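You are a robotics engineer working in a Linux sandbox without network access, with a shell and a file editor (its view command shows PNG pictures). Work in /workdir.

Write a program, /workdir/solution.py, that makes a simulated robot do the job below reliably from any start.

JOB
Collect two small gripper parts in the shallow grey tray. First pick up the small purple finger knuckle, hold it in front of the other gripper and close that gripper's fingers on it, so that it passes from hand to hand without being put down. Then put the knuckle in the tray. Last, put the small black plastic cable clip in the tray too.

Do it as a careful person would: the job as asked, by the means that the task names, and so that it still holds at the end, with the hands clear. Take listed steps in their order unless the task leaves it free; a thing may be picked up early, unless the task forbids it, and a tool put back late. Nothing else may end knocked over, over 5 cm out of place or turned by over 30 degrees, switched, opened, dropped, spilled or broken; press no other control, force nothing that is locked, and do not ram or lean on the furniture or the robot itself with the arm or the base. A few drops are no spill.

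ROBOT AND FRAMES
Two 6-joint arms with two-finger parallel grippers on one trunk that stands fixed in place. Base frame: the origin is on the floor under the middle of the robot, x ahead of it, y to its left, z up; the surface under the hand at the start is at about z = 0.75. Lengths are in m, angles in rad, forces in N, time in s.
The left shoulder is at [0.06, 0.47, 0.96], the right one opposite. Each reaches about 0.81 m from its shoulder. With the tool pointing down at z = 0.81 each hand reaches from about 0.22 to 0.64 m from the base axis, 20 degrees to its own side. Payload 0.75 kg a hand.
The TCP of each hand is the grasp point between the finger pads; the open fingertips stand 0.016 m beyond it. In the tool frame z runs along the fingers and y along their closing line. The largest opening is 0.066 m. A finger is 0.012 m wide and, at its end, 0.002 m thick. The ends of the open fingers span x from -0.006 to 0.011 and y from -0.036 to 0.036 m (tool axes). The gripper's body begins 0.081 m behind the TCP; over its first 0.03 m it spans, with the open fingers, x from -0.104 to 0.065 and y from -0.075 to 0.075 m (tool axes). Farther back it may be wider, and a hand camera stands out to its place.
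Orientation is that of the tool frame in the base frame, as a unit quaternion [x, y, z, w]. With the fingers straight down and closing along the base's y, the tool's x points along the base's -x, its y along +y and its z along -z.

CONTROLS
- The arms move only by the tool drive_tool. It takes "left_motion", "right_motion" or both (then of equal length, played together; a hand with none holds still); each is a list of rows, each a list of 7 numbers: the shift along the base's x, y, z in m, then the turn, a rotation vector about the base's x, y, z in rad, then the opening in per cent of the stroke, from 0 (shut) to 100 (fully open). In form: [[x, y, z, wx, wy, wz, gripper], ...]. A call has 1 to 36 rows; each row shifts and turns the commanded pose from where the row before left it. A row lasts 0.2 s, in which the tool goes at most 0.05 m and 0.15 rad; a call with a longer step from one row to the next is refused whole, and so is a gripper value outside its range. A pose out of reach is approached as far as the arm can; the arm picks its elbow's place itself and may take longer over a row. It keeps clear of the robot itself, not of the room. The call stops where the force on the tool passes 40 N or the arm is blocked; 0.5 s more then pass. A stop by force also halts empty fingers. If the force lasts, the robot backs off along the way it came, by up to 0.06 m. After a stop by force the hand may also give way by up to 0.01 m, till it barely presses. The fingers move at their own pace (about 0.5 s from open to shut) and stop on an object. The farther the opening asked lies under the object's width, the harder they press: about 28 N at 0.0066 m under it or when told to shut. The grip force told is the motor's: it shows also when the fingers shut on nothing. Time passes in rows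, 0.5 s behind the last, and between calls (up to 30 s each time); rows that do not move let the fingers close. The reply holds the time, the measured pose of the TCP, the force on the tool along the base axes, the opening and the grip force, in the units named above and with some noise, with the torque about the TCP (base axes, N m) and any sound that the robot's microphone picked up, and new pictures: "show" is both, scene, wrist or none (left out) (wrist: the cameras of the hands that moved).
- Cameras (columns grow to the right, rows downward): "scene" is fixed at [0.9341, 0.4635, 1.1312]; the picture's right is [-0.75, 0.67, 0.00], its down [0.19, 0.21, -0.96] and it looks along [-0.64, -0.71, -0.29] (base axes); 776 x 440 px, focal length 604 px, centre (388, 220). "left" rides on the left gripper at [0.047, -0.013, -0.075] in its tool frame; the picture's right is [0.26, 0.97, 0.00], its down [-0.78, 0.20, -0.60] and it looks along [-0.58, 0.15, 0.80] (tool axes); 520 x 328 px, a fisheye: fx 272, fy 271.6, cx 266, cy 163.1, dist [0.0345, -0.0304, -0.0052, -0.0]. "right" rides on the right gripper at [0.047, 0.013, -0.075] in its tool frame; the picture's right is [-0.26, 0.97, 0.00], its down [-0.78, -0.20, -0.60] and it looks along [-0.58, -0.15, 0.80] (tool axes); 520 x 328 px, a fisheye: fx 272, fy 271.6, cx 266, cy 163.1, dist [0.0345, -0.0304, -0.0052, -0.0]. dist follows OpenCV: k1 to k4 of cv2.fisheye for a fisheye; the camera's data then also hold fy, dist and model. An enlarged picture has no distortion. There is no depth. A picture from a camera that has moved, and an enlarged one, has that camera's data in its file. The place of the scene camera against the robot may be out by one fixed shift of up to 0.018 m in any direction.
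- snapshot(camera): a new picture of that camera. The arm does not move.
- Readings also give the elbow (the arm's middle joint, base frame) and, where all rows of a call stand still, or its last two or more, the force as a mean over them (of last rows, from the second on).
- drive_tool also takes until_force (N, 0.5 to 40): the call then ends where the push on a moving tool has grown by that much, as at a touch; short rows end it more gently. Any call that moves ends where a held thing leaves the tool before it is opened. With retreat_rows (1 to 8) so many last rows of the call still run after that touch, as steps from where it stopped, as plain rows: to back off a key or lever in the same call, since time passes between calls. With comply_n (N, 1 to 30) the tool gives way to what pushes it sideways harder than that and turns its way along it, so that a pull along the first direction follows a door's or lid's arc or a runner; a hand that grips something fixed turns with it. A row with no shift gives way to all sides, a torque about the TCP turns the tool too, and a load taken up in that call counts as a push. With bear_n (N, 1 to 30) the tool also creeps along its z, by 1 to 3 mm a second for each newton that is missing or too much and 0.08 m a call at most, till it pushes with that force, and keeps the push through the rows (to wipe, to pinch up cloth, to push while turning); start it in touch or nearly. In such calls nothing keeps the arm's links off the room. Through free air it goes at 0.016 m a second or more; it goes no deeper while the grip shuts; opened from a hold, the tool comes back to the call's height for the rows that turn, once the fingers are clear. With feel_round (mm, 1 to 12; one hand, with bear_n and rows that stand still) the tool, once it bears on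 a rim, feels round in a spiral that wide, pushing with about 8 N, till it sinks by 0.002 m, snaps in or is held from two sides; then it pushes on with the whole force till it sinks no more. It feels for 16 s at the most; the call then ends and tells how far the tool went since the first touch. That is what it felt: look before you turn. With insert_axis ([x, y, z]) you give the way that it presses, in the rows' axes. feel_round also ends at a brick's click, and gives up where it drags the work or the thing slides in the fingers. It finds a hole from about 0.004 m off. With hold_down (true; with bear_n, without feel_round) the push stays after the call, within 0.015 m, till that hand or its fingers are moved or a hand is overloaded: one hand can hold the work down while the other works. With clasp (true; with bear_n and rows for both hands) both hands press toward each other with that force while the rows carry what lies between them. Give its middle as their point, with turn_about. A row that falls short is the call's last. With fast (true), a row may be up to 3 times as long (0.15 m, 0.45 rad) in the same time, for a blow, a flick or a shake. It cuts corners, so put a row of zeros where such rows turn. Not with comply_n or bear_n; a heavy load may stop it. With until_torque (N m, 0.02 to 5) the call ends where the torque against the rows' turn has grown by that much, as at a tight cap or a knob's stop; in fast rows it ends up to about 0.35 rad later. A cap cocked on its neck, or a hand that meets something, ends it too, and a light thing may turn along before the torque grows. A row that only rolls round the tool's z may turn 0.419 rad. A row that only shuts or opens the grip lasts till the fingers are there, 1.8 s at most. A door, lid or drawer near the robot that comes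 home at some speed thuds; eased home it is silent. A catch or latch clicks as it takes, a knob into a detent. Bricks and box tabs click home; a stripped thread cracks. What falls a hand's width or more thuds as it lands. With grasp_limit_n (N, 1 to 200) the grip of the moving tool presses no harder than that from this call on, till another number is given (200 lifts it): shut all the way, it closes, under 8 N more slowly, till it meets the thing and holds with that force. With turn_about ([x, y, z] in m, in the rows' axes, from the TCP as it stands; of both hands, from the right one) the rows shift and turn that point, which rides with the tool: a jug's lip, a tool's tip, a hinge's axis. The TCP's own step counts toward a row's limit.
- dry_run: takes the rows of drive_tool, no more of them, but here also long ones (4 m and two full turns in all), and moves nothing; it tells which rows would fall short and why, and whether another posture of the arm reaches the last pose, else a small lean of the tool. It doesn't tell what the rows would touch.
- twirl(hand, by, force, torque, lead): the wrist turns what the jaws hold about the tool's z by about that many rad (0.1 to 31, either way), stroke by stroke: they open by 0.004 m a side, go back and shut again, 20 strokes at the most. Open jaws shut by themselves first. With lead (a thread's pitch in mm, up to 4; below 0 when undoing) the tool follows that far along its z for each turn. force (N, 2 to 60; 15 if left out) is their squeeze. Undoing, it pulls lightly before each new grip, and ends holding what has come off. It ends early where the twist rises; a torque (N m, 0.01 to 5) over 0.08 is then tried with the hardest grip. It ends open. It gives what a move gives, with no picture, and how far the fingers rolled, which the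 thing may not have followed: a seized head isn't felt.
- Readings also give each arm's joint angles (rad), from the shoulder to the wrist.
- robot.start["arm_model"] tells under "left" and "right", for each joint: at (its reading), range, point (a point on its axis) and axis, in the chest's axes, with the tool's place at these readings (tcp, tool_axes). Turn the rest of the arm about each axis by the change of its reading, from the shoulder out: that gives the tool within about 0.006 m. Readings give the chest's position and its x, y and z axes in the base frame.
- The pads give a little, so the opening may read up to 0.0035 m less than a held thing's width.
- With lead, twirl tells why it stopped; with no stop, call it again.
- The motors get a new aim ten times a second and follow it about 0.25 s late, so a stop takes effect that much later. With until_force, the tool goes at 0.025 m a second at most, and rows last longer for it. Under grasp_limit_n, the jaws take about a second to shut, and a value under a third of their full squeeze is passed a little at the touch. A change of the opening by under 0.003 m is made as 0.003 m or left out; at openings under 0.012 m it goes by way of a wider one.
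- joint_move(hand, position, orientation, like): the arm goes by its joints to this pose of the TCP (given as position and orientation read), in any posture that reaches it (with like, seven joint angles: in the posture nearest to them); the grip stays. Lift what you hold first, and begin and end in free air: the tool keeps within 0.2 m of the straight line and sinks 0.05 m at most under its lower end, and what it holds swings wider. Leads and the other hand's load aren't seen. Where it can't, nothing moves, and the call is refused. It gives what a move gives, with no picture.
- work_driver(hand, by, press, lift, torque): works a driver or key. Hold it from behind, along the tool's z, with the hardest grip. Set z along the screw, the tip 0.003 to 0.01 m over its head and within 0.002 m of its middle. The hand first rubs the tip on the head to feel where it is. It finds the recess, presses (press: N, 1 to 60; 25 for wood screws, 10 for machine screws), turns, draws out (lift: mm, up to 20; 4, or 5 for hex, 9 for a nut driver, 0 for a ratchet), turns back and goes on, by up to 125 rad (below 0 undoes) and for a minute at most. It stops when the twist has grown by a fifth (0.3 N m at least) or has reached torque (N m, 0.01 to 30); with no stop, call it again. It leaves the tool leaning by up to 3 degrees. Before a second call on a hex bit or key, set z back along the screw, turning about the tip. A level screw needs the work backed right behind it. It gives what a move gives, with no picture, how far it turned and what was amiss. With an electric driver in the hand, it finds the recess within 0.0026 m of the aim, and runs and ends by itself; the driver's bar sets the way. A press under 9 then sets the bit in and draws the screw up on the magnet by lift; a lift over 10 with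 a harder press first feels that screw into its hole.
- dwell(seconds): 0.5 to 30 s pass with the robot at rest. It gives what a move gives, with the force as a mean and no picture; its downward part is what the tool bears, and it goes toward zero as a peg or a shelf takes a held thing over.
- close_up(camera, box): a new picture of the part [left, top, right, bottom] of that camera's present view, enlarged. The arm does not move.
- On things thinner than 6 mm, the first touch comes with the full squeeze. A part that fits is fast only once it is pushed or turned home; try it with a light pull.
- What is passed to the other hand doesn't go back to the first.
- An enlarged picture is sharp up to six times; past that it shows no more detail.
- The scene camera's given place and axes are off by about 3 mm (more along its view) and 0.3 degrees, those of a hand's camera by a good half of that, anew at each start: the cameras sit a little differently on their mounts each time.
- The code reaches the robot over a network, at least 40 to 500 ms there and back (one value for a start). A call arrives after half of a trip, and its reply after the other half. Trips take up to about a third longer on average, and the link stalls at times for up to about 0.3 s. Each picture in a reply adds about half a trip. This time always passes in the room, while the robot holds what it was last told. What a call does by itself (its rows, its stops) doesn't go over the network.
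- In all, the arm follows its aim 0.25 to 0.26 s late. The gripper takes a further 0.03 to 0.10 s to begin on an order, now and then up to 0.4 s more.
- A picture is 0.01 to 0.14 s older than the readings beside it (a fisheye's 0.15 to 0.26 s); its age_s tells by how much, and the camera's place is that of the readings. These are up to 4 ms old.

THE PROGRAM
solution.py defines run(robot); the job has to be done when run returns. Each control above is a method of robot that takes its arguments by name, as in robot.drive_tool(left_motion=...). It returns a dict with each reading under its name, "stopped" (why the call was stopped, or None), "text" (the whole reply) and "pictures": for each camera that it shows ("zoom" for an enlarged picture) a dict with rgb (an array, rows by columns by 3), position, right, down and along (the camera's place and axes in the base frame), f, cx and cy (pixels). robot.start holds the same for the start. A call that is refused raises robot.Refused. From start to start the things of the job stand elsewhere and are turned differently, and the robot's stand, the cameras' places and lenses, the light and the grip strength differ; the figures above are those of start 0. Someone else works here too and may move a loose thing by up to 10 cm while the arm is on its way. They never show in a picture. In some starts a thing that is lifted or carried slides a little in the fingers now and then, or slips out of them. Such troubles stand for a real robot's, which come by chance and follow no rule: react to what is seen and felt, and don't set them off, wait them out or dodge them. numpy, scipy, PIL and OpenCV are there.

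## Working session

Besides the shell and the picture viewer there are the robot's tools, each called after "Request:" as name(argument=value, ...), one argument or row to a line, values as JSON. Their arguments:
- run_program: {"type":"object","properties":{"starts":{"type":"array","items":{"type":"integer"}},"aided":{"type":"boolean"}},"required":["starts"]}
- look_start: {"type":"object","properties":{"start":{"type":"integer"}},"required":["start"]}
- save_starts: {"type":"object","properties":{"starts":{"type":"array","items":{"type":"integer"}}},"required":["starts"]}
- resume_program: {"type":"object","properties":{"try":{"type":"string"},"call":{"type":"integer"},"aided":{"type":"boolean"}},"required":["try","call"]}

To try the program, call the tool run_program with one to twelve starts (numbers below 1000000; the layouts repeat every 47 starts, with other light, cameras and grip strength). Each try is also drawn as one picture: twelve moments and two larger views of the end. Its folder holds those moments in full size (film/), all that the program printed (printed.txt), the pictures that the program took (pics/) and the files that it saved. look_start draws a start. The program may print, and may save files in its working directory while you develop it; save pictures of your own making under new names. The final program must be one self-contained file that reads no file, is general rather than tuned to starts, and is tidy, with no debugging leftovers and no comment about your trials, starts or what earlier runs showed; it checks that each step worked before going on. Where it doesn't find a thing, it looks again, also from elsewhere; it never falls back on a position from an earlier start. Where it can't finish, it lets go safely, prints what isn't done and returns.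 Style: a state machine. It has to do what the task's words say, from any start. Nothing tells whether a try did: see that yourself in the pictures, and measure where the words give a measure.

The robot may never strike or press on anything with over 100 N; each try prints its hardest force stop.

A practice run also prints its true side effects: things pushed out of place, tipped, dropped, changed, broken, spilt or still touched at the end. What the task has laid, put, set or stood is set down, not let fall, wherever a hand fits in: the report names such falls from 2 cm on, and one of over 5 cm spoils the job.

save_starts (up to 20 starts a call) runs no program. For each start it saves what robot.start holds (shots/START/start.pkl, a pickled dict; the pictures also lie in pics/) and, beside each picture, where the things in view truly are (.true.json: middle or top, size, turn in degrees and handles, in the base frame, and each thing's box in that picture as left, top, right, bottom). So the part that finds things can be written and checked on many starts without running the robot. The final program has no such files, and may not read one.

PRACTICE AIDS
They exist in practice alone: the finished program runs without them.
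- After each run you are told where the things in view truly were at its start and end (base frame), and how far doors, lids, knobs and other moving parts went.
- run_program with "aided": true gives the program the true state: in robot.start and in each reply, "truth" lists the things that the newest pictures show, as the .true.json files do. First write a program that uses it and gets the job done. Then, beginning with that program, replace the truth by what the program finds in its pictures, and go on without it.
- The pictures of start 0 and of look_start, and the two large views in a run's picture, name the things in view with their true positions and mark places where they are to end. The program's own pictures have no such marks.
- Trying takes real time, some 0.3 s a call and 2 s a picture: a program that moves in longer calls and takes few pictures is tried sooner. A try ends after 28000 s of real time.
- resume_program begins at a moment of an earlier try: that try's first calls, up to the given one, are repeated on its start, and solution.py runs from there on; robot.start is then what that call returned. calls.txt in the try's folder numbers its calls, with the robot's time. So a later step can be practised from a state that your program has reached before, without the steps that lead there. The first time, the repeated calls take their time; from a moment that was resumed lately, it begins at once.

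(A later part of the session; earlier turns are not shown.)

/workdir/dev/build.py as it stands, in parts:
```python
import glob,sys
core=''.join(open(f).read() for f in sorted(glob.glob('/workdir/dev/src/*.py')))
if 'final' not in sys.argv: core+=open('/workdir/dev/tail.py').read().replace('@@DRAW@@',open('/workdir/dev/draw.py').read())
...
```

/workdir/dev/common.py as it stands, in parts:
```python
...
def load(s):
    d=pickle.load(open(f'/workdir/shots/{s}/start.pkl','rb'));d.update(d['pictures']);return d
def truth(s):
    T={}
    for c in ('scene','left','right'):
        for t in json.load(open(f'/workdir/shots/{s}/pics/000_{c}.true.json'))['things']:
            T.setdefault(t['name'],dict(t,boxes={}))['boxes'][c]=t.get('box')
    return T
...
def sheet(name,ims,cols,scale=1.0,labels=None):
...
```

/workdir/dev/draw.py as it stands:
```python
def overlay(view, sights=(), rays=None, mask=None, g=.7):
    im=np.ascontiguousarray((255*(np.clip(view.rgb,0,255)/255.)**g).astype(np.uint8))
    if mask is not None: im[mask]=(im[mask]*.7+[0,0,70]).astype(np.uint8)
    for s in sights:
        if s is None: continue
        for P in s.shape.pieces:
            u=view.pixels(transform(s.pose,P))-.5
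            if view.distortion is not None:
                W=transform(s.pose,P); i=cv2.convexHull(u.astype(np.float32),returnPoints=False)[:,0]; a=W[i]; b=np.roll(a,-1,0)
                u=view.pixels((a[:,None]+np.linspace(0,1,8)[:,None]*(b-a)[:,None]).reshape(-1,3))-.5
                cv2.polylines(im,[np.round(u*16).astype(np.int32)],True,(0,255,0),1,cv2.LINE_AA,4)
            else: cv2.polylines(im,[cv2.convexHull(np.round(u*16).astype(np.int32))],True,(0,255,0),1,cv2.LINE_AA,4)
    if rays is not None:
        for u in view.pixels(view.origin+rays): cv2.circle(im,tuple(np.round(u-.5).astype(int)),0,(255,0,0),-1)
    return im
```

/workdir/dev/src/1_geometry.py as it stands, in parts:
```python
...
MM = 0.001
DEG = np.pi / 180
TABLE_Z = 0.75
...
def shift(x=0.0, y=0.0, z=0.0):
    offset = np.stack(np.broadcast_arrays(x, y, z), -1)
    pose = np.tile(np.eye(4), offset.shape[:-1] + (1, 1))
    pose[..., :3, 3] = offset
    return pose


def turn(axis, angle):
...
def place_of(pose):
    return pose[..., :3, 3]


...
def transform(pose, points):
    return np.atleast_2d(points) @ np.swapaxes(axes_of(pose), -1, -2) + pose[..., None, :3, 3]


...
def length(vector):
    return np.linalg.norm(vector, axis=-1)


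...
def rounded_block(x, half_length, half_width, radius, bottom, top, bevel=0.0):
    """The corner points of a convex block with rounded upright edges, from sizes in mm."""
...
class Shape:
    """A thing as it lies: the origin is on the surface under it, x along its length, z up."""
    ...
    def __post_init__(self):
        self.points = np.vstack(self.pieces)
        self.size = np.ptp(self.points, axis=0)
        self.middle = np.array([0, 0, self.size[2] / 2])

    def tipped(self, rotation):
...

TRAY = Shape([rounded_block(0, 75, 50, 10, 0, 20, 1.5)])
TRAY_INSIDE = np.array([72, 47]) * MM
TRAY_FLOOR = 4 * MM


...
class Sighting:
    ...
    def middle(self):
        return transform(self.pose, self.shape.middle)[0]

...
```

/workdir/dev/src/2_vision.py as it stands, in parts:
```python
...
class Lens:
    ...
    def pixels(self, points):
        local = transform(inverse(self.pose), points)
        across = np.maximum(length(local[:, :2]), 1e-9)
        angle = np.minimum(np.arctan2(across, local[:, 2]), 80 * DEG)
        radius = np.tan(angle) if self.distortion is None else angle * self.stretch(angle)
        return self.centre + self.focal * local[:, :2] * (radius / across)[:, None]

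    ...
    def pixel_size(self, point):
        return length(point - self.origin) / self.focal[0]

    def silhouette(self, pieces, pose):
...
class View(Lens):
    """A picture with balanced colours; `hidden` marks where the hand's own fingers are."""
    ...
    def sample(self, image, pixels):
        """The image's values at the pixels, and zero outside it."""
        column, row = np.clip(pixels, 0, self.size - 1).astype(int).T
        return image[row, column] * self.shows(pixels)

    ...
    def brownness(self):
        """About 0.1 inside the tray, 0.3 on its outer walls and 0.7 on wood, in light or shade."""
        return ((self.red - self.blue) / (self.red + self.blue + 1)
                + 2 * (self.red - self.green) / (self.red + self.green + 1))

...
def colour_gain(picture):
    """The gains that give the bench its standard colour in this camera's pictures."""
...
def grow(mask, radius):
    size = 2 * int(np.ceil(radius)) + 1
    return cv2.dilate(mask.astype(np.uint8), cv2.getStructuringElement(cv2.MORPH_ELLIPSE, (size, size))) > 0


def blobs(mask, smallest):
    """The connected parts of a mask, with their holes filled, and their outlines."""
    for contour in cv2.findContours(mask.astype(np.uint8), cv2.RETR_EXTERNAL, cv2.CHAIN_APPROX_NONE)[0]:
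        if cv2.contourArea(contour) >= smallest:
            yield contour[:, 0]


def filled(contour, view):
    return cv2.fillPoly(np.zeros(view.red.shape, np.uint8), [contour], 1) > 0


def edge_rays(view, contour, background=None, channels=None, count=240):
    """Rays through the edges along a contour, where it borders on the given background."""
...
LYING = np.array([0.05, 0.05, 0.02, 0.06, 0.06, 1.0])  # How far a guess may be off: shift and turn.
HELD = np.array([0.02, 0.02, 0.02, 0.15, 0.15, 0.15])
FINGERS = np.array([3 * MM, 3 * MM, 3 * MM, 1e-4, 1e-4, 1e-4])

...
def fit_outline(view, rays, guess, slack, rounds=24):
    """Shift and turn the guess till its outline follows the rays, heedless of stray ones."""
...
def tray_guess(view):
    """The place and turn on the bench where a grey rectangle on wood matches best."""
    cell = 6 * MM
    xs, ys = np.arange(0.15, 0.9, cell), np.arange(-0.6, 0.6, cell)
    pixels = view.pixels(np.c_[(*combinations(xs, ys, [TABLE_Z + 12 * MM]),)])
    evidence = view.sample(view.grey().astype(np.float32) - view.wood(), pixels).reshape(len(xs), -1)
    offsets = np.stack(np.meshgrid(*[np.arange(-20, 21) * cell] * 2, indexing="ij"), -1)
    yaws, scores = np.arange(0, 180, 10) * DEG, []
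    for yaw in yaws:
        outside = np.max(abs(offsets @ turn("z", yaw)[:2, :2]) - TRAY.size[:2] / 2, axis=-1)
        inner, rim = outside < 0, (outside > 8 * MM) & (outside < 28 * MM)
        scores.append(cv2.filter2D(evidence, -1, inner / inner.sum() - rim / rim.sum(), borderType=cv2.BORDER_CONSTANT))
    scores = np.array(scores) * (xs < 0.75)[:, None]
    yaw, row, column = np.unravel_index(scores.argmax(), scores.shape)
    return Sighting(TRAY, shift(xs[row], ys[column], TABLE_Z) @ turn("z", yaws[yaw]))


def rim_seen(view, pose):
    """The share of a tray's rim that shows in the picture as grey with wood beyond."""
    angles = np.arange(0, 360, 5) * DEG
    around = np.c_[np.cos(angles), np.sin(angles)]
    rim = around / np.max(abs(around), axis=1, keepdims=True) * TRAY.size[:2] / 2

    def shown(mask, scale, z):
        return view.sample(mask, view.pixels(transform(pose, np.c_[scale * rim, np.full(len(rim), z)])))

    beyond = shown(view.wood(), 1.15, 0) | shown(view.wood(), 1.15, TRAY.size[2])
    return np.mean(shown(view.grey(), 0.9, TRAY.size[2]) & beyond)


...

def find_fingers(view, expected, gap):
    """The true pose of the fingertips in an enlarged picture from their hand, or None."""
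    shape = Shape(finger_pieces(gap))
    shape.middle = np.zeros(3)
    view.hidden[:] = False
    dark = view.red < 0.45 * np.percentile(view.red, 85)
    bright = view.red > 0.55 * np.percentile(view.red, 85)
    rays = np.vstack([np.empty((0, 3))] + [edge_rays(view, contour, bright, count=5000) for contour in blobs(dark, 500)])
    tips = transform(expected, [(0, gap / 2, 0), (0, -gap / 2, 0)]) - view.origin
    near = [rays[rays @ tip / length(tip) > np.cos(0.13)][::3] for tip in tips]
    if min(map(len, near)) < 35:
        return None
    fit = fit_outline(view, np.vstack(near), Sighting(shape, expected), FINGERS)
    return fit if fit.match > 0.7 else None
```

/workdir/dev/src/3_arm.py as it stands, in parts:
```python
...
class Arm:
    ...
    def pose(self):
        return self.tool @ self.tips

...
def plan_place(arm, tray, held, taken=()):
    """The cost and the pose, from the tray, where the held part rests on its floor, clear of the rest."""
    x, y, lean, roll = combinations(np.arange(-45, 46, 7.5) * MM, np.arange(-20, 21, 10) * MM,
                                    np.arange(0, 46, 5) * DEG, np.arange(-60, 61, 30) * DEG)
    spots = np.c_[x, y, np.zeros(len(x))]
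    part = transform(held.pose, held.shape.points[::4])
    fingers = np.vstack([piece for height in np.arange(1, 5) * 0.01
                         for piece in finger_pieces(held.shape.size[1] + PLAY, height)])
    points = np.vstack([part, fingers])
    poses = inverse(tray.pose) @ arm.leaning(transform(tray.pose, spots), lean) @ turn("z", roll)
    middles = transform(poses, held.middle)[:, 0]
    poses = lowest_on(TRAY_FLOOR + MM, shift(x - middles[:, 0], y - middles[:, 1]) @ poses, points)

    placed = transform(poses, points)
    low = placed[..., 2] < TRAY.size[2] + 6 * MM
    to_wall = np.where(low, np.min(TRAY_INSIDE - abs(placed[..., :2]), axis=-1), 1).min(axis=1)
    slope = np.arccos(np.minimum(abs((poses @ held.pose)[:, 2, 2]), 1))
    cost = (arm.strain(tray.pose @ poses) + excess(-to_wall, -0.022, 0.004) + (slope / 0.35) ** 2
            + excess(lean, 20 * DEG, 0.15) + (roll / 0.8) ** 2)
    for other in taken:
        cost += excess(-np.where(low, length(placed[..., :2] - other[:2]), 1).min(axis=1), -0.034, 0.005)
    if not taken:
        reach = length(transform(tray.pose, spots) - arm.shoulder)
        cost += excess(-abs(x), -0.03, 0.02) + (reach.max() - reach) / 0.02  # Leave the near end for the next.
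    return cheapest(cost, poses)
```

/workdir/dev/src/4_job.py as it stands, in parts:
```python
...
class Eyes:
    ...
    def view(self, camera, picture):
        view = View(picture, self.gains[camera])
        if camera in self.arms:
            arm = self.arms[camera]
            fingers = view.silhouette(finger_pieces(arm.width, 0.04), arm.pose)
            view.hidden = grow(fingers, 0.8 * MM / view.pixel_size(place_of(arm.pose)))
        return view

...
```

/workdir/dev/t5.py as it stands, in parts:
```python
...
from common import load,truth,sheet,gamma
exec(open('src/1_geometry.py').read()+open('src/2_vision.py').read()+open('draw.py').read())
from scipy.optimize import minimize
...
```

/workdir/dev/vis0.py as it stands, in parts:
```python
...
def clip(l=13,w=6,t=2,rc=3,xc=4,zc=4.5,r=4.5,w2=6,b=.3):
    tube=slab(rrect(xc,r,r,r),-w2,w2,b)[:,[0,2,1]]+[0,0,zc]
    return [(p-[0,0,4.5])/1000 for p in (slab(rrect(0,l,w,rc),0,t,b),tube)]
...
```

```bash
cd /workdir && sed -n '/STATE place_knuckle/,$p' runs/008_start3/log.txt | cut -c1-150
```

```text
 62.2 STATE place_knuckle
 69.2   right travel [501.9 -59.1 813.8] tilt 25 err [-0.6 -0.4 -0.5] 3.0deg n 1 F [-0.6 -1.9 -0.1]
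 69.2   see 13 recognise_tray  NONE (0.1s)
 69.2   see 14 recognise_tray  m0.91 [549.  -34.4 749.3] tilt 2 yaw 102 sh100 (0.1s)
 71.8   right travel [502.  -59.1 813.8] tilt 25 err [0.6 1.1 1.9] 0.3deg n 1 F [1.3 1.1 0.5]
 71.8   see 15 recognise_tray  NONE (0.1s)
 71.8   see 16 recognise_tray  m0.91 [548.9 -34.4 749.2] tilt 2 yaw 102 sh100 (0.1s)
 74.3   right travel [501.9 -59.1 813.8] tilt 25 err [-2.2 -2.7 -3.2] 0.5deg n 1 F [ 1.9  2.3 -0.5]
 74.3   see 17 recognise_tray  NONE (0.1s)
 74.3   see 18 recognise_tray  m0.91 [548.8 -34.4 749.1] tilt 2 yaw 102 sh100 (0.1s)
 76.9   right travel [501.8 -59.1 813.8] tilt 25 err [1.2 1.9 1.1] 0.3deg n 1 F [ 1.   2.6 -0.2]
 76.9   see 19 recognise_tray  NONE (0.1s)
 76.9   see 20 recognise_tray  m0.91 [548.7 -34.4 749.1] tilt 2 yaw 102 sh100 (0.1s)
 76.9 !! place_knuckle the tray does not keep its place
 76.9 STATE recover
 76.9 STATE place_knuckle
 79.3   right travel [501.8 -59.2 813.8] tilt 25 err [-0.1 -1.5 -2.5] 0.3deg n 1 F [7.7 6.  1.2]
 79.3   see 21 recognise_tray  m0.71 [547.7 -30.3 754.6] tilt 3 yaw 104 sh100 (0.1s)
 82.2   right move [546.5 -11.5 783.4] tilt 25 err [-2.8  1.3  0.4] 0.1deg n 1 F [-7.  -5.6  1. ]
 82.2   see 22 recognise_tray  m0.79 [549.1 -30.7 756.6] tilt 3 yaw 103 sh100 (0.2s)
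 86.5   right move [548.1 -11.8 753.5] tilt 25 err [ 1.9 -0.4 -0.3] 0.6deg n 2 F [4.5 3.4 0. ]
 87.8   right grip 27 -> 26.7
 90.3   right move [549.6 -12.  793. ] tilt 26 err [-1.8 -0.5 -8. ] 1.2deg n 1 F [ 3.1  2.5 -3.8]
 94.6   right move [499.9 -55.4 807.3] tilt 25 err [-1.6 -1.  -1.1] 0.2deg n 1 F [10.5  8.7 -0.9]
 94.6   right travel [499.9 -55.4 807.3] tilt 25 err [-1.6 -1.  -1.1] 0.2deg n 1 F [10.5  8.7 -0.9]
 94.6  DO lies_in_tray knuckle
 94.6   see 23 recognise_tray  m0.72 [553.7 -27.7 754.3] tilt 5 yaw 103 sh100 (0.1s)
 94.6   see 24 recognise knuckle m0.89 [552.6  -6.2 752.5] tilt 2 yaw 55 sh14 (0.2s)
 94.6     True {'knuckle': array([21.3, -3.7,  9.5])}
 94.6 STATE pick_clip
 94.6   see 25 recognise cable clip NONE (0.0s)
 94.6   see 26 recognise cable clip NONE (0.0s)
 94.6   see 27 recognise cable clip NONE (0.0s)
 94.6   see 28 recognise cable clip NONE (0.4s)
102.0   right move [ 360. -120.  890.] tilt 0 err [-1.4 -0.9  0.4] 0.5deg n 1 F [5.4 6.8 1.2]
102.0   right travel [ 360. -120.  890.] tilt 0 err [-1.4 -0.9  0.4] 0.5deg n 1 F [5.4 6.8 1.2]
102.0   see 29 recognise cable clip m0.91 [298.  -18.8 748.8] tilt 2 yaw 174 sh12 (0.1s)
106.1   right travel [276.2 -16.8 826.5] tilt 0 err [ 0.4 -2.5  0.7] 2.0deg n 1 F [-0.3  0.8 -1.1]
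106.1   see 30 recognise cable clip m0.90 [303.8 -11.9 752.9] tilt 2 yaw 175 sh12 (0.1s)
106.1  DO take right cable clip   
108.7   right move [299.5 -10.6 779.5] tilt 2 err [-0.6 -1.   1.4] 0.2deg n 1 F [ -7.7 -12.1  -0.8]
108.7   see 31 follow cable clip m0.96 [302.5 -10.8 752.9] tilt 3 yaw 175 sh12 (0.0s)
111.3   right move [298.6 -10.6 749.6] tilt 3 err [ 1.   1.  -0.4] 0.3deg n 1 F [1.4 1.1 0.6]
111.3   see 32 follow cable clip m0.96 [302.2  -9.7 752.8] tilt 3 yaw 175 sh12 (0.0s)
113.0   right grip 15 -> 14.7
114.5   right grip 0 -> 11.7
114.5    held [-3.   0.  -3.4] x [100.   -0.2   0.2] None
117.1   right move [299.3 -10.  789.4] tilt 3 err [-0.6 -3.3 -8.1] 0.8deg n 1 F [ 4.9  9.2 -3.6]
117.1 STATE place_clip
123.5   right move [ 538.4 -111.6  818.7] tilt 25 err [2.5 0.6 1.8] 0.5deg n 1 F [9.7 7.4 0.5]
123.5   right travel [ 538.4 -111.6  818.7] tilt 25 err [2.5 0.6 1.8] 0.5deg n 1 F [9.7 7.4 0.5]
123.5   see 33 recognise_tray  m0.88 [549.6 -27.5 753.7] tilt 2 yaw 104 sh100 (0.1s)
126.5   right move [555.5 -57.8 784.9] tilt 20 err [-0.1 -0.9  3.7] 1.1deg n 1 F [-0.3 -0.4  1.5]
126.5   see 34 recognise_tray  m0.80 [552.2 -30.2 754.5] tilt 2 yaw 103 sh100 (0.2s)
131.0   right move [557.9 -60.5 755.1] tilt 20 err [ 0.4  0.5 -0.1] 0.1deg n 2 F [-16.7 -13.4   1.4]
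132.5   right grip 26 -> 25.7
135.0   right move [558.8 -60.5 795.3] tilt 20 err [ -2.1  -1.3 -13.8] 0.9deg n 1 F [21.3 17.8 -2.9]
139.3   right move [508.6 -96.9 814.2] tilt 20 err [1.2 0.3 3.4] 0.5deg n 1 F [-9.1 -7.4 -1.1]
139.3   right travel [508.6 -96.9 814.2] tilt 20 err [1.2 0.3 3.4] 0.5deg n 1 F [-9.1 -7.4 -1.1]
139.3  DO lies_in_tray cable clip
139.3   see 35 recognise_tray  m0.74 [558.3 -24.8 750. ] tilt 4 yaw 104 sh100 (0.1s)
139.3   see 36 recognise cable clip m0.79 [557.3 -60.7 753.5] tilt 2 yaw -141 sh12 (0.4s)
139.3     True {'knuckle': array([21.3, -3.7,  9.5]), 'cable clip': array([-34.7,   9.9,  11.5])}
139.3 STATE check
139.3  DO lies_in_tray knuckle
139.3   see 37 recognise_tray  m0.76 [557.8 -25.  749.7] tilt 4 yaw 104 sh100 (0.1s)
139.3   see 38 recognise knuckle m0.91 [554.1  -4.6 751.4] tilt 2 yaw 56 sh14 (0.2s)
139.3     True {'cable clip': array([-34.7,   9.9,  11.5]), 'knuckle': array([20.6, -1.3, 12.5])}
139.3  DO lies_in_tray cable clip
139.3   see 39 recognise_tray  m0.77 [557.8 -24.9 749.8] tilt 4 yaw 104 sh100 (0.1s)
139.3   see 40 recognise cable clip m0.79 [557.4 -60.6 753.3] tilt 2 yaw -141 sh12 (0.4s)
139.3     True {'knuckle': array([20.6, -1.3, 12.5]), 'cable clip': array([-34.6,   9.3,  11.7])}
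148.0   right move [ 300. -330.  980.] tilt 0 err [-0.5 -0.4 -3.9] 0.5deg n 1 F [-3.4 -2.6 -5.7]
148.0   right travel [ 300. -330.  980.] tilt 0 err [-0.5 -0.4 -3.9] 0.5deg n 1 F [-3.4 -2.6 -5.7]
```

```bash
cd /workdir && sed -n '/STATE pick_clip/,/STATE place_clip/p' runs/008_start22/log.txt | cut -c1-150;  sed -n '/STATE pick_clip/,/STATE place_clip/p' runs/008_start13/log.txt | cut -c1-150
```

```text
 99.8 STATE pick_clip
 99.8   see 18 recognise cable clip m0.88 [ 462.9 -152.1  747.7] tilt 1 yaw -84 sh12 (0.1s)
105.7   right travel [ 465.3 -174.   826.5] tilt 0 err [ 0.  -0.6  2. ] 1.9deg n 1 F [-6.9 -5.7 -3.3]
105.7   see 19 find_fingers  m0.71 [ 467.8 -173.2  827.4] tilt 178 yaw -84 sh96 (0.0s)
105.7   see 20 recognise cable clip m0.90 [ 467.8 -160.8  750.4] tilt 1 yaw -83 sh12 (0.1s)
105.7  DO take right cable clip   
110.6   right move [ 467.6 -164.4  777.2] tilt 1 err [-0.6  0.3  0.1] 0.1deg n 2 F [-4.3 -3.6 -1.1]
110.6   see 21 follow cable clip NONE (0.0s)
110.6 !! take the cable clip is no longer where it was
110.6 !! pick_clip the cable clip is no longer where it was
110.6 STATE recover
112.3   right grip 28 -> 29.1
114.6   right move [ 466.1 -163.4  827.5] tilt 2 err [-0.6 -0.4 -3.4] 0.4deg n 1 F [ 2.7  2.3 -2.3]
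116.2   right grip 66 -> 66.0
116.2 STATE pick_clip
116.2   see 22 recognise cable clip m0.87 [ 484.  -233.4  747.7] tilt 2 yaw -77 sh12 (0.1s)
119.4   right travel [ 488.9 -254.9  826.5] tilt 0 err [0.9 4.  3. ] 0.8deg n 1 F [ 2.2  1.1 -2. ]
119.4   see 23 recognise cable clip m0.90 [ 488.5 -242.7  751.1] tilt 1 yaw -77 sh12 (0.1s)
119.4  DO take right cable clip   
126.0   right move [ 489.  -246.3  777.8] tilt 1 err [ 0.9  0.3 -0.6] 0.3deg n 3 F [-1.  -1.5 -2.1]
126.0   see 24 follow cable clip m0.96 [ 487.2 -241.   752. ] tilt 2 yaw -76 sh12 (0.0s)
132.2   right move [ 488.2 -245.   748.8] tilt 2 err [ 0.5 -0.5  0. ] 0.4deg n 3 F [ 2.8  4.1 -3.5]
132.2   see 25 follow cable clip m0.96 [ 486.2 -239.9  752. ] tilt 2 yaw -76 sh12 (0.0s)
134.1   right grip 15 -> 14.8
135.6   right grip 0 -> 11.7
135.6    held [-5.9 -0.  -3.3] x [100.    0.    0.2] None
138.2   right move [ 488.3 -245.6  788.8] tilt 2 err [-0.1 -0.7 -1.9] 0.7deg n 1 F [ 2.4  1.4 -2.1]
138.2 STATE place_clip
 95.4 STATE pick_clip
 95.4   see 18 recognise cable clip m0.88 [ 317.9 -182.9  747.6] tilt 1 yaw 35 sh12 (0.1s)
102.3   right move [ 306.5 -190.9  826.5] tilt 0 err [-1.  -1.2 -1.5] 0.6deg n 1 F [-0.6 -0.1 -0.3]
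102.3   right travel [ 306.5 -190.9  826.5] tilt 0 err [-1.  -1.2 -1.5] 0.6deg n 1 F [-0.6 -0.1 -0.3]
102.3   see 19 recognise cable clip m0.89 [ 314.6 -184.8  758.3] tilt 1 yaw 38 sh12 (0.1s)
102.3  DO take right cable clip   
104.7   right move [ 317.7 -182.1  785. ] tilt 1 err [-0.8 -1.1 -0.8] 0.2deg n 1 F [-4.1 -3.9 -3.4]
104.7   see 20 follow cable clip NONE (0.0s)
104.7 !! take the cable clip is no longer where it was
104.7 !! pick_clip the cable clip is no longer where it was
104.7 STATE recover
106.3   right grip 28 -> 28.9
108.6   right move [ 316.8 -182.5  834.4] tilt 0 err [0.3 0.9 0.2] 0.4deg n 1 F [ 1.5  0.  -1.1]
110.0   right grip 66 -> 65.7
110.0 STATE pick_clip
110.0   see 21 recognise cable clip m0.90 [ 379.  -146.8  750.7] tilt 1 yaw 29 sh12 (0.5s)
113.2   right travel [ 366.8 -153.6  826.5] tilt 0 err [-1.4  0.3 -1.4] 0.6deg n 1 F [-8.6 -8.7 -2.4]
113.2   see 22 recognise cable clip m0.89 [ 370.3 -155.   758.2] tilt 0 yaw 32 sh12 (0.1s)
113.2  DO take right cable clip   
115.7   right move [ 373.6 -152.7  784.9] tilt 0 err [ 0.7 -0.2 -1.1] 0.3deg n 1 F [-2.7 -2.5 -2.7]
115.7   see 23 follow cable clip m0.95 [ 370.  -156.   757.2] tilt 0 yaw 32 sh12 (0.0s)
121.6   right move [ 373.5 -153.9  753.9] tilt 0 err [ 0.7  0.3 -0.1] 0.4deg n 3 F [-0.7 -0.7 -1.8]
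121.6   see 24 follow cable clip m0.94 [ 369.3 -156.2  757. ] tilt 1 yaw 32 sh12 (0.0s)
123.4   right grip 15 -> 14.8
124.9   right grip 0 -> 11.8
124.9    held [ 5.8  0.  -2.9] x [-100.    -0.1   -0.6] None
127.4   right move [ 374.2 -153.2  794.2] tilt 0 err [ 0.5 -0.1 -0.4] 0.2deg n 1 F [-7.2 -7.8 -2.3]
127.4 STATE place_clip
```

```bash
cd /workdir/dev && cat > t8.py <<'EOF'
import glob,pickle,sys
from common import *
exec(''.join(open(f).read() for f in sorted(glob.glob('src/*.py')))); exec(open('draw.py').read())
np.set_printoptions(precision=1,suppress=True,linewidth=200)
def getview(r):
    v=View(r[2],r[3]); v.hidden=np.unpackbits(r[4])[:v.red.size].reshape(v.red.shape)>0; return v
ims=[];lab=[]
for run,idx in (('008_start11',[18,20]),('008_start3',[13,21,22,23,33,35]),):
    R=pickle.load(open(f'../runs/{run}/rec.pkl','rb'))
    for i in idx:
        r=R[i]; view=getview(r); guess=Sighting(TRAY,r[5][0][0])
        grey,wood=view.grey(),view.wood()
        region = view.silhouette(TRAY.pieces, guess.pose)
        near = view.grey(0.5) & grow(region, 0.03 / view.pixel_size(guess.middle))
        rays = np.vstack([np.empty((0, 3))] + [edge_rays(view, contour, wood, [np.clip(view.brownness, 0.25, 0.7)]) for contour in blobs(near, 150) if np.any(region & grey & filled(contour, view))])
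        fit = fit_outline(view, rays, guess, LYING * [1, 1, 0.5, 1, 1, 1])
        inside = view.silhouette([TRAY.points[TRAY.points[:, 2] > TRAY.middle[2]]], fit.pose)
        k=np.sum(inside & grey) / max(np.sum(inside & (view.green > 60)), np.sum(inside & grey), 1)
        print(run,i,len(rays),round(fit.match,2),round(k,2),round(rim_seen(view,fit.pose),2),fit.middle*1000)
        im=overlay(view,[fit],rays)
        ims.append(cv2.resize(im[:220,100:460],None,fx=2.4,fy=2.4,interpolation=cv2.INTER_CUBIC));lab.append(f'{run} {i}')
sheet('t8.jpg',ims[:6],2,labels=lab)
EOF
python t8.py
```

```text
008_start11 18 165 0.49 0.93 0.32 [668.3 -95.  756.1]
008_start11 20 344 0.33 0.91 0.17 [669.5 -90.9 756.1]
008_start3 13 250 0.59 1.0 0.64 [552.9 -30.3 753.5]
008_start3 21 260 0.71 1.0 0.62 [547.7 -30.3 754.6]
008_start3 22 238 0.79 1.0 0.47 [549.1 -30.7 756.6]
008_start3 23 177 0.73 0.98 0.62 [553.7 -27.7 754.3]
008_start3 33 122 0.88 1.0 0.42 [549.6 -27.5 753.7]
008_start3 35 235 0.74 1.0 0.62 [558.3 -24.8 750. ]
```

View /workdir/view/t8.jpg

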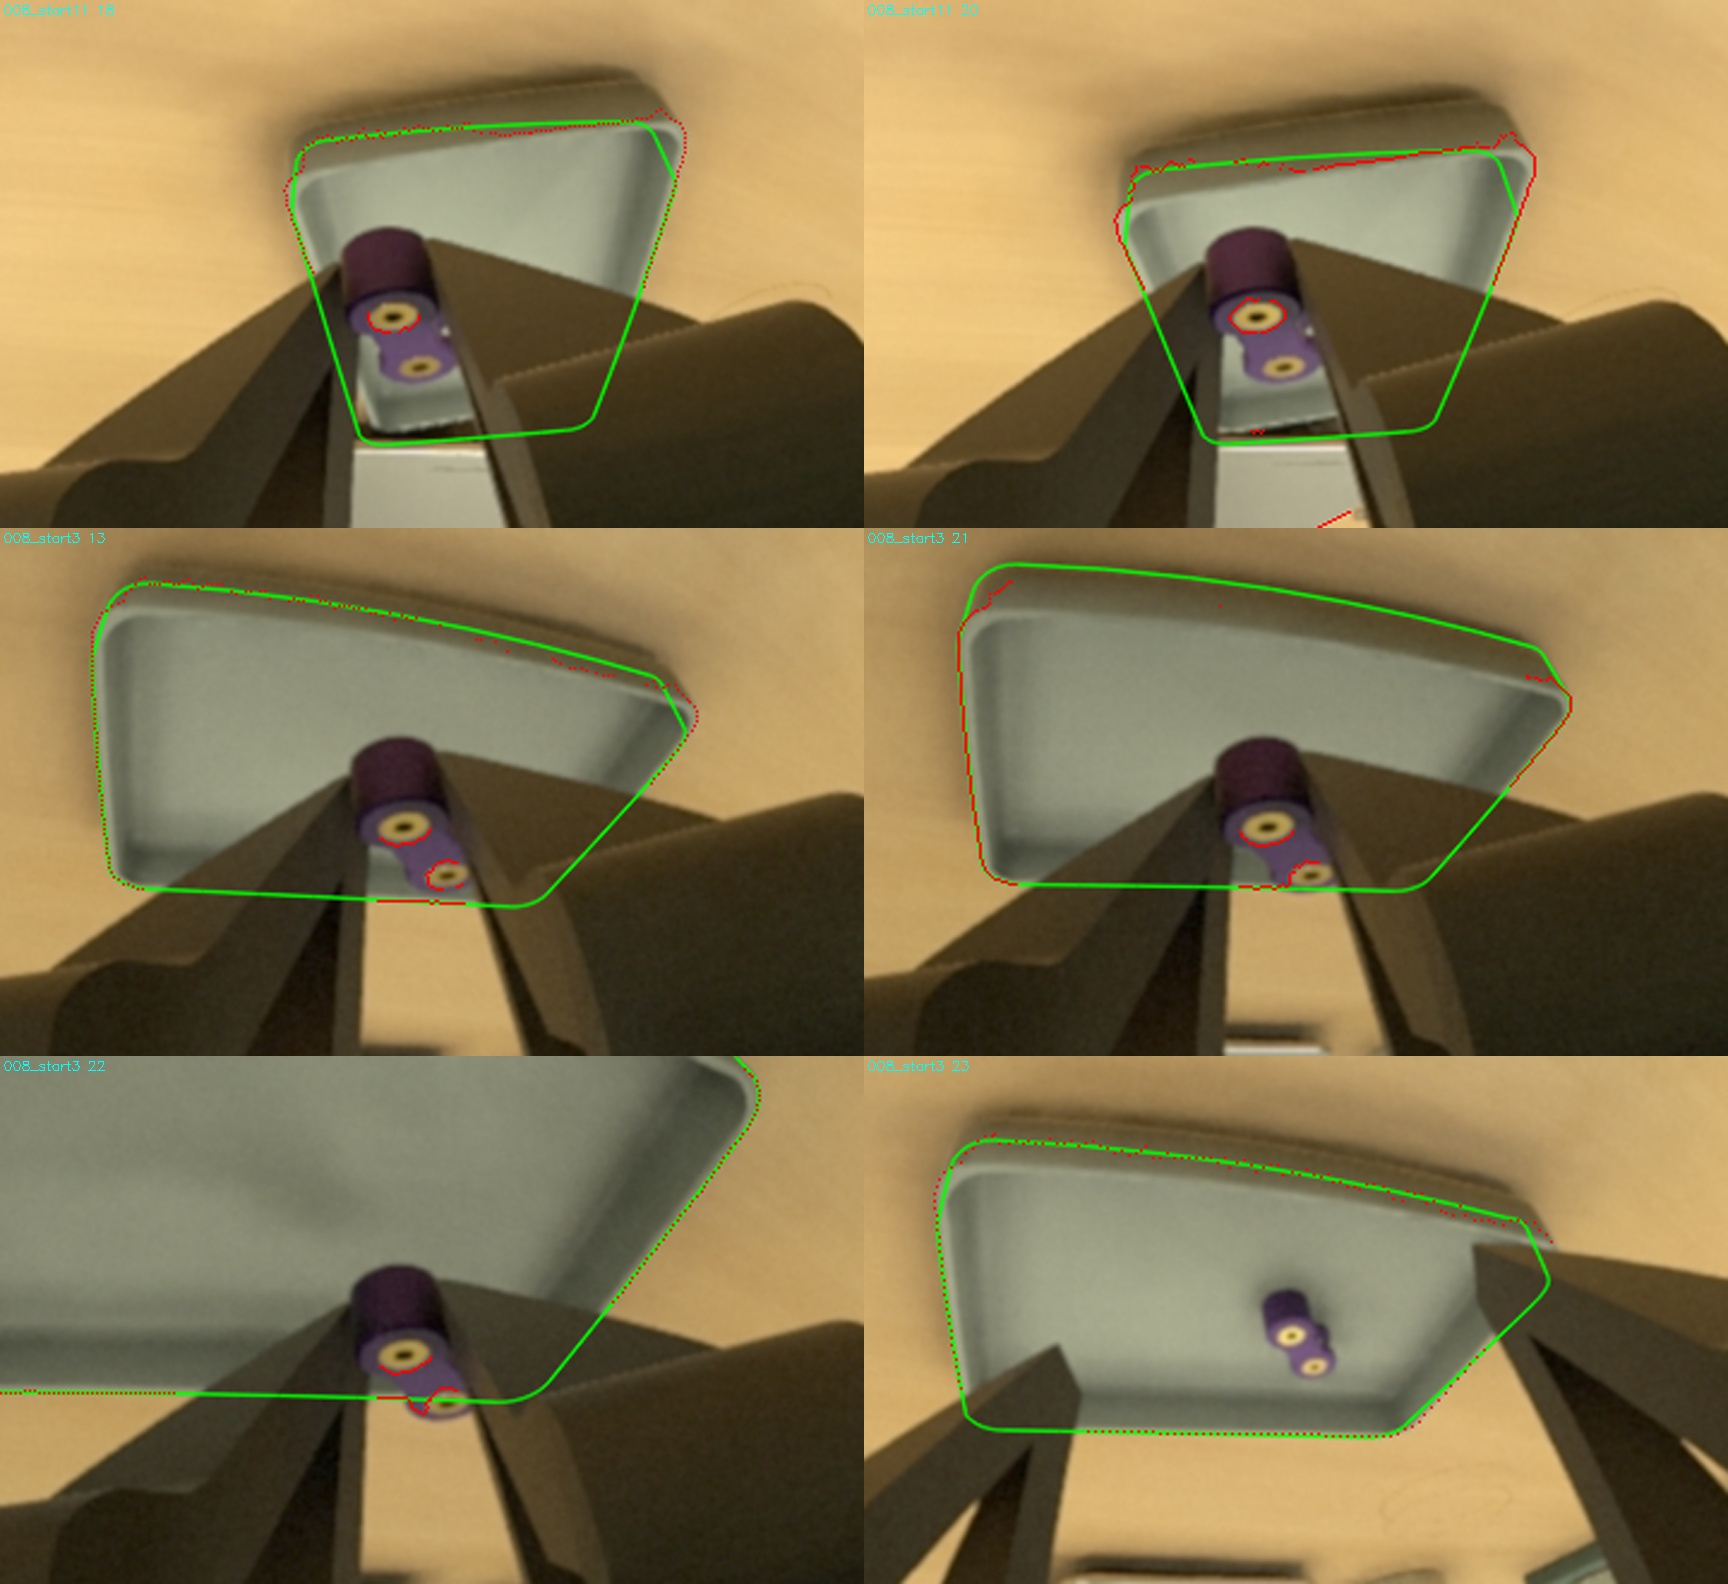

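```bash
cd /workdir/dev && cat > t9.py <<'EOF'
import glob,pickle,sys
from common import *
exec(''.join(open(f).read() for f in sorted(glob.glob('src/*.py')))); exec(open('draw.py').read())
np.set_printoptions(precision=1,suppress=True,linewidth=200)
def getview(r):
    v=View(r[2],r[3]); v.hidden=np.unpackbits(r[4])[:v.red.size].reshape(v.red.shape)>0; return v
ims=[]
def show(view,pose,n=300):
    u=view.pixels(transform(pose,TRAY.points)); lo=np.maximum(u.min(0)-15,0).astype(int); hi=np.minimum(u.max(0)+15,view.size).astype(int)
    b=view.brownness[lo[1]:hi[1],lo[0]:hi[0]]
    c=cv2.applyColorMap(np.clip((b+.05)/.6*255,0,255).astype(np.uint8),cv2.COLORMAP_TURBO)[...,::-1]
    im=overlay(view)[lo[1]:hi[1],lo[0]:hi[0]]
    k=n/im.shape[1]; k=min(k,150/im.shape[0])
    ims.append(np.vstack([cv2.resize(x,None,fx=k,fy=k,interpolation=cv2.INTER_CUBIC) for x in (im,c)]))
for s in range(0,36,3):
    d=load(s); T=truth(s); t=[v for k,v in T.items() if 'tray' in k and abs(v['size'][0]-.15)<.01]
    if s==0: print(t)
    t=t[0]; p=t.get('middle') or t.get('top')
    show(View(d['scene'],colour_gain(d['scene'])),shift(p[0],p[1],.75)@turn('z',t.get('turn',0)*DEG))
for run in ('007_start0','008_start11','008_start3','008_start12','008_start13','008_start22','008_start9'):
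    R=pickle.load(open(f'../runs/{run}/rec.pkl','rb'))
    R=[r for r in R if r[0]=='recognise_tray' and r[2].get('model')=='fisheye' and r[5] and r[5][0]]
    for r in R[:1]+R[3:4]: show(getview(r),r[5][0][0])
sheet('t9.jpg',ims[:24],6)
EOF
python t9.py
```

```text
[{'name': 'parts tray', 'centre': [0.603, -0.077, 0.76], 'size': [0.15, 0.1, 0.02], 'yaw': 2.0, 'tilt': 0, 'foot_top_z': [0.75, 0.77], 'box': [216, 332, 364, 420], 'boxes': {'scene': [216, 332, 364, 420], 'left': [138, 153, 163, 203], 'right': [333, 119, 395, 205]}}]Traceback (most recent call last):
  File "/workdir/dev/t9.py", line 19, in <module>
    show(View(d['scene'],colour_gain(d['scene'])),shift(p[0],p[1],.75)@turn('z',t.get('turn',0)*DEG))
                                                        ~^^^
TypeError: 'NoneType' object is not subscriptable
```

View /workdir/view/t9.jpg

```text
The path /workdir/view/t9.jpg does not exist. Please provide a valid path.
```

```bash
cd /workdir/dev && sed -i "s/p=t.get('middle') or t.get('top')/p=t['centre']/; s/t.get('turn',0)/t['yaw']/; /if s==0: print/d" t9.py && python t9.py
```

```text
(no output)
```

View /workdir/view/t9.jpg

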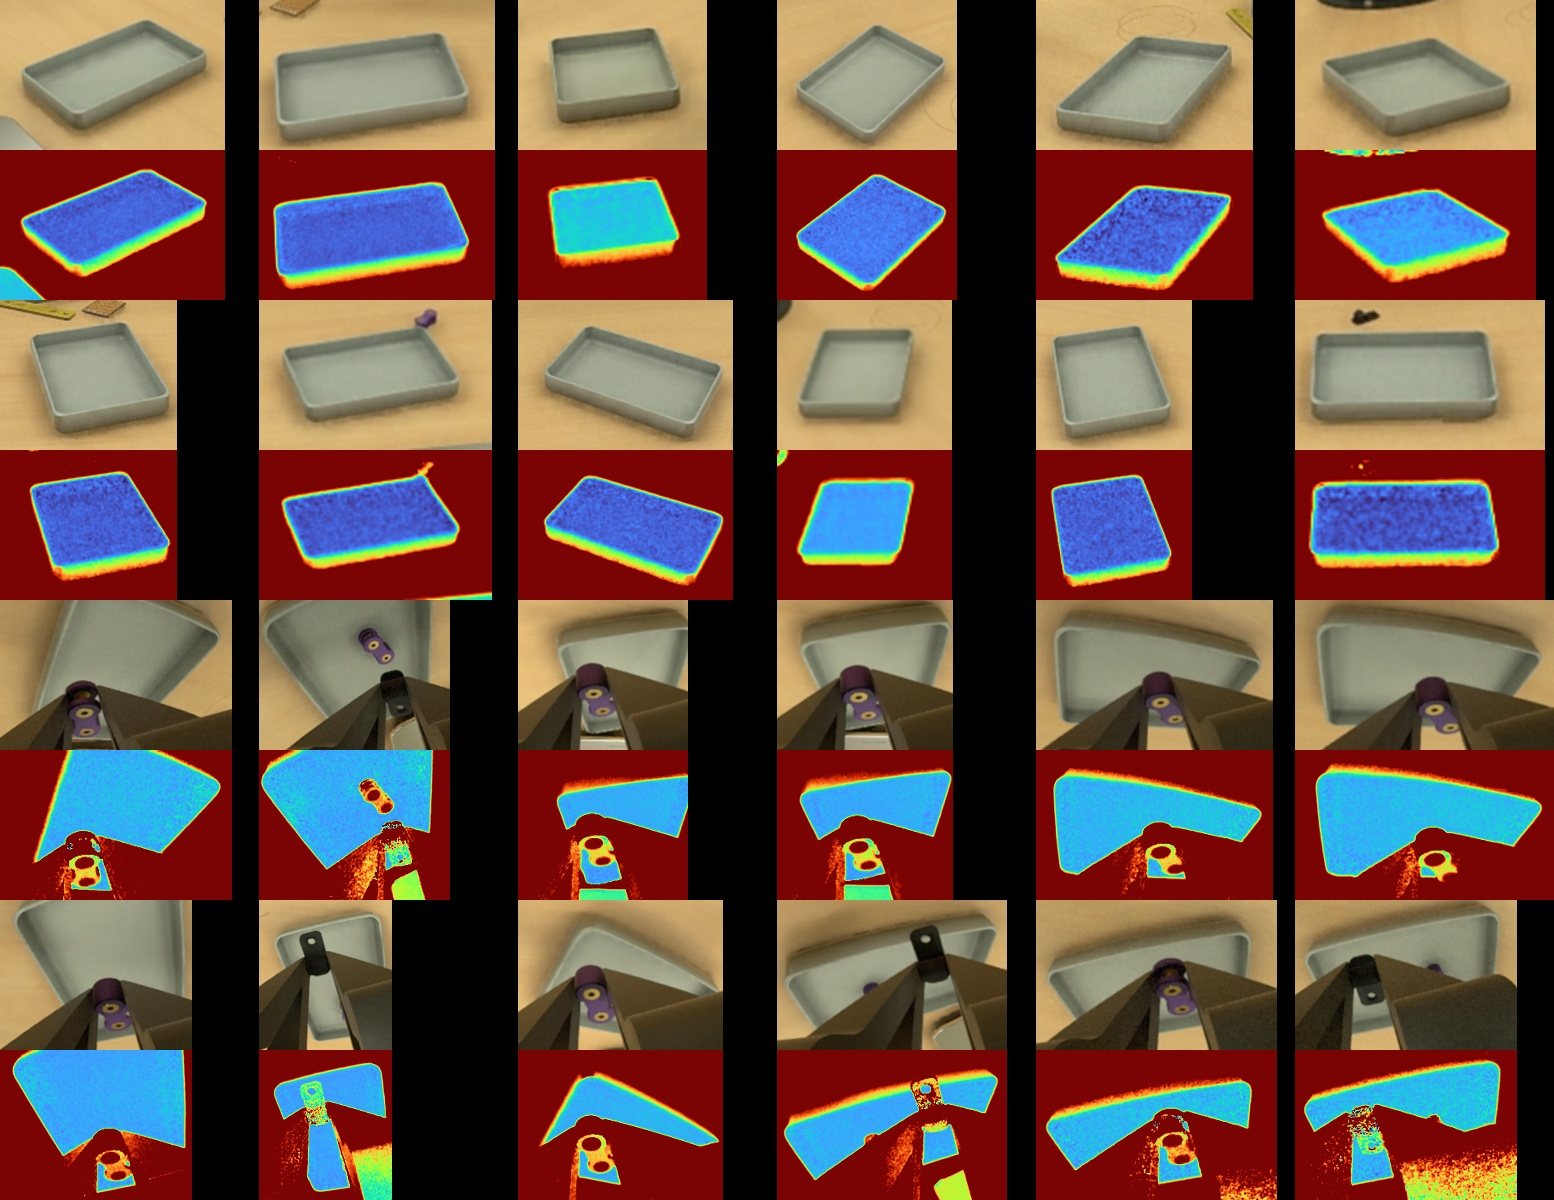

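```bash
cd /workdir/dev && cp -r src src_v1 && python - <<'EOF'
import re
p='src/1_geometry.py'; s=open(p).read()
s=s.replace('''TRAY = Shape([rounded_block(0, 75, 50, 10, 0, 20, 1.5)])
TRAY_INSIDE = np.array([72, 47]) * MM
TRAY_FLOOR = 4 * MM
''','''TRAY = Shape([rounded_block(0, 75, 50, 10, 19, 20)])  # The rim: the walls mirror the wood's colour.
TRAY_INSIDE = np.array([72, 47]) * MM
TRAY_FLOOR, TRAY_RIM = 4 * MM, 20 * MM
''')
s=s.replace('''        self.middle = np.array([0, 0, self.size[2] / 2])
''','''        self.middle = np.array([0, 0, self.points[:, 2].max() - self.size[2] / 2])
''')
open(p,'w').write(s)
p='src/2_vision.py'; s=open(p).read()
a=s.index('def rim_seen'); b=s.index('def find_fingers')
s=s[:a]+'''def rim_evidence(view, grey, tray):
    """The shares of the tray's rim that the picture confirms, and that it contradicts."""
    angles = np.arange(0, 360, 3) * DEG
    around = np.c_[np.cos(angles), np.sin(angles), np.zeros(len(angles))]
    rim = around / np.max(abs(around), axis=1, keepdims=True) * TRAY.size / 2 + TRAY.middle
    rim = rim[np.min(abs(around[:, :2]), axis=1) < 0.64]
    pixels = view.pixels(transform(tray.pose, rim))
    inward = view.pixels(transform(tray.pose, rim * [0.97, 0.97, 1])) - pixels
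    inward *= 3.5 / length(inward)[:, None]
    inside, outside = pixels + inward, pixels - inward
    free = view.sample(~view.hidden, inside) & view.sample(~view.hidden, outside)
    confirmed = free & view.sample(grey, inside) & ~view.sample(grey, outside)
    contradicted = free & (view.sample(view.wood() & (view.red > 120), inside) | view.sample(grey, outside))
    return confirmed.mean(), contradicted.mean()


def fit_tray(view, guess):
    """The tray's rim, fitted to the edge of the grey patch at the guess; None if there is no such patch."""
    region = view.silhouette(TRAY.pieces, guess.pose) & view.grey() & ~view.hidden
    if region.sum() < 300:
        return None
    level = np.median(view.brownness[region])
    grey = view.grey(level + 0.1) & ~view.hidden
    near = grey & grow(region, 0.03 / view.pixel_size(guess.middle))
    rays = np.vstack([np.empty((0, 3))] + [
        edge_rays(view, contour, ~grey & (view.red > 60), [np.clip(view.brownness, level, level + 0.25)])
        for contour in blobs(near, 60) if np.any(region & filled(contour, view))])
    if len(rays) < 60:
        return None
    fit = fit_outline(view, rays, guess, RIM)
    fit.evidence = rim_evidence(view, grey, fit); fit.rays = rays
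    return fit


def recognise_tray(view, expected=None):
    return None


'''+s[b:]
s=s.replace('''FINGERS = np''','''RIM = np.array([0.05, 0.05, 0.008, 0.05, 0.05, 1.0])
FINGERS = np''')
s=s.replace("[TABLE_Z + 12 * MM]","[TABLE_Z + TRAY_RIM]").replace("    shape.middle = np.zeros(3)\n","")
open(p,'w').write(s)
p='src/3_arm.py'; s=open(p).read()
s=s.replace("TRAY.size[2] + 6 * MM","TRAY_RIM + 6 * MM")
open(p,'w').write(s)
EOF
cat > t10.py <<'EOF'
import glob,pickle,sys
from common import *
exec(''.join(open(f).read() for f in sorted(glob.glob('src/*.py')))); exec(open('draw.py').read())
np.set_printoptions(precision=1,suppress=True,linewidth=200)
def getview(r):
    v=View(r[2],r[3]); v.hidden=np.unpackbits(r[4])[:v.red.size].reshape(v.red.shape)>0; return v
ims=[];lab=[]
for run in ('007_start0','008_start11','008_start3','008_start12','008_start13','008_start22','008_start9'):
    R=pickle.load(open(f'../runs/{run}/rec.pkl','rb'))
    R=[(i,r) for i,r in enumerate(R) if r[0]=='recognise_tray' and r[2].get('model')=='fisheye' and r[5] and r[5][0]]
    if '11' in run: R=R[:2]
    elif run.endswith('t3'): R=R[4:10]
    else: R=R[:6]
    for i,r in R:
        view=getview(r); g=Sighting(TRAY,r[5][0][0]); f=fit_tray(view,g)
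        print(run,i,'m%.2f ev %.2f %.2f'%(f.match,*f.evidence),place_of(f.pose)*1000,'tilt %.1f'%np.degrees(np.arccos(f.pose[2,2])),'old',None if r[6] is None else place_of(r[6])*1000)
        ims.append(overlay(view,[f],f.rays,view.hidden)[:240,60:460]); lab.append(f'{run[4:]} {i}')
sheet('t10.jpg',ims[:35],5,labels=lab)
EOF
python t10.py
```

```text
007_start0 14 m0.87 ev 0.49 0.00 [603.7 -76.8 745. ] tilt 1.4 old [608.  -74.6 745.5]
007_start0 15 m0.84 ev 0.36 0.00 [604.7 -77.  746.6] tilt 1.4 old [604.3 -77.1 749. ]
007_start0 16 m0.95 ev 0.84 0.00 [605.1 -75.5 744.6] tilt 1.1 old [610.  -74.  745.3]
007_start0 23 m0.97 ev 0.43 0.00 [607.4 -77.9 745.4] tilt 0.7 old [609.9 -77.9 748.5]
007_start0 24 m0.99 ev 0.31 0.00 [605.8 -79.5 746.9] tilt 0.7 old [604.7 -79.6 749.2]
007_start0 25 m0.96 ev 0.67 0.00 [607.2 -81.2 745.7] tilt 0.6 old [609.5 -81.  747.9]
008_start11 18 m0.72 ev 0.46 0.02 [658.7 -96.1 741.9] tilt 1.3 old None
008_start11 20 m0.54 ev 0.37 0.06 [659.2 -95.4 748.1] tilt 4.2 old None
008_start3 21 m0.93 ev 0.61 0.01 [549.1 -30.2 741.4] tilt 2.3 old [547.6 -30.8 744.6]
008_start3 22 m0.99 ev 0.50 0.00 [549.6 -30.9 744.4] tilt 3.1 old [549.2 -31.2 746.7]
008_start3 23 m0.95 ev 0.81 0.00 [549.6 -29.  741.5] tilt 2.6 old [553.  -28.4 744.3]
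008_start3 33 m0.90 ev 0.46 0.00 [544.7 -30.6 744.1] tilt 1.9 old [549.3 -27.4 743.8]
008_start3 34 m0.86 ev 0.46 0.00 [549.7 -30.6 743. ] tilt 2.5 old [552.1 -30.5 744.5]
008_start3 35 m0.96 ev 0.75 0.00 [551.5 -27.2 740.8] tilt 2.7 old [557.9 -25.3 740.1]
008_start12 13 m0.86 ev 0.45 0.00 [ 560.9 -262.   751.6] tilt 1.3 old [ 560.2 -262.2  754.7]
008_start12 14 m0.99 ev 0.32 0.00 [ 562.5 -261.8  751. ] tilt 0.9 old [ 558.4 -263.4  753.4]
008_start12 15 m0.98 ev 0.63 0.00 [ 560.6 -261.1  751.5] tilt 1.5 old [ 559.7 -261.4  754.8]
008_start12 23 m0.98 ev 0.46 0.00 [ 558.5 -255.4  750.1] tilt 2.6 old [ 560.2 -255.1  752.8]
008_start12 24 m0.76 ev 0.37 0.00 [ 559.2 -258.9  749.4] tilt 2.4 old [ 558.3 -259.3  752.3]
008_start12 25 m0.98 ev 0.92 0.00 [ 559.1 -255.5  749.5] tilt 2.4 old [ 559.4 -255.5  753.2]
008_start13 14 m0.72 ev 0.49 0.00 [ 644.8 -124.9  751.7] tilt 1.6 old [ 649.7 -122.4  751.7]
008_start13 15 m0.97 ev 0.49 0.00 [ 644.2 -128.   751.5] tilt 1.8 old [ 644.6 -128.5  753.2]
008_start13 16 m0.98 ev 0.66 0.00 [ 644.8 -125.9  752.7] tilt 1.6 old [ 649.3 -123.6  753.3]
008_start13 25 m0.96 ev 0.53 0.01 [ 646.6 -124.9  753.4] tilt 1.4 old [ 650.8 -125.9  755.8]
008_start13 26 m0.98 ev 0.46 0.00 [ 645.7 -128.6  751.9] tilt 2.1 old [ 646.2 -130.3  754.9]
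008_start13 27 m0.91 ev 0.81 0.00 [ 646.8 -125.1  753.1] tilt 1.3 old [ 651.2 -125.9  754.4]
008_start22 14 m0.84 ev 0.55 0.00 [ 582.  -117.2  746.4] tilt 1.8 old [ 584.6 -116.3  748.2]
008_start22 15 m0.97 ev 0.54 0.00 [ 581.8 -118.5  746.7] tilt 2.5 old [ 584.2 -119.8  752.1]
008_start22 16 m0.95 ev 0.75 0.00 [ 582.  -117.2  746.9] tilt 2.2 old [ 584.  -116.1  748.7]
008_start22 26 m0.91 ev 0.51 0.00 [ 581.3 -119.6  744.5] tilt 1.8 old [ 583.4 -118.9  747.1]
008_start22 27 m0.83 ev 0.53 0.00 [ 580.1 -119.9  745. ] tilt 2.4 old [ 583. -120.  747.]
008_start22 28 m0.90 ev 0.79 0.00 [ 581.2 -119.3  744.3] tilt 2.0 old [ 583.  -118.6  746.6]
008_start9 12 m0.83 ev 0.55 0.00 [547.7  93.  745.2] tilt 2.7 old [549.1  92.6 747.4]
008_start9 13 m0.98 ev 0.39 0.00 [547.9  92.3 747. ] tilt 3.1 old [547.7  92.6 749.3]
008_start9 14 m0.98 ev 0.77 0.00 [548.   91.4 746.8] tilt 2.4 old [550.1  91.2 748.2]
008_start9 21 m0.97 ev 0.56 0.00 [548.7  94.2 743.6] tilt 1.9 old [549.3  92.9 747.3]
008_start9 22 m0.93 ev 0.47 0.00 [548.3  92.9 746.6] tilt 2.1 old [548.   93.1 749.4]
008_start9 23 m0.97 ev 0.76 0.00 [547.7  94.8 743.6] tilt 2.6 old [549.2  93.2 745.5]
```

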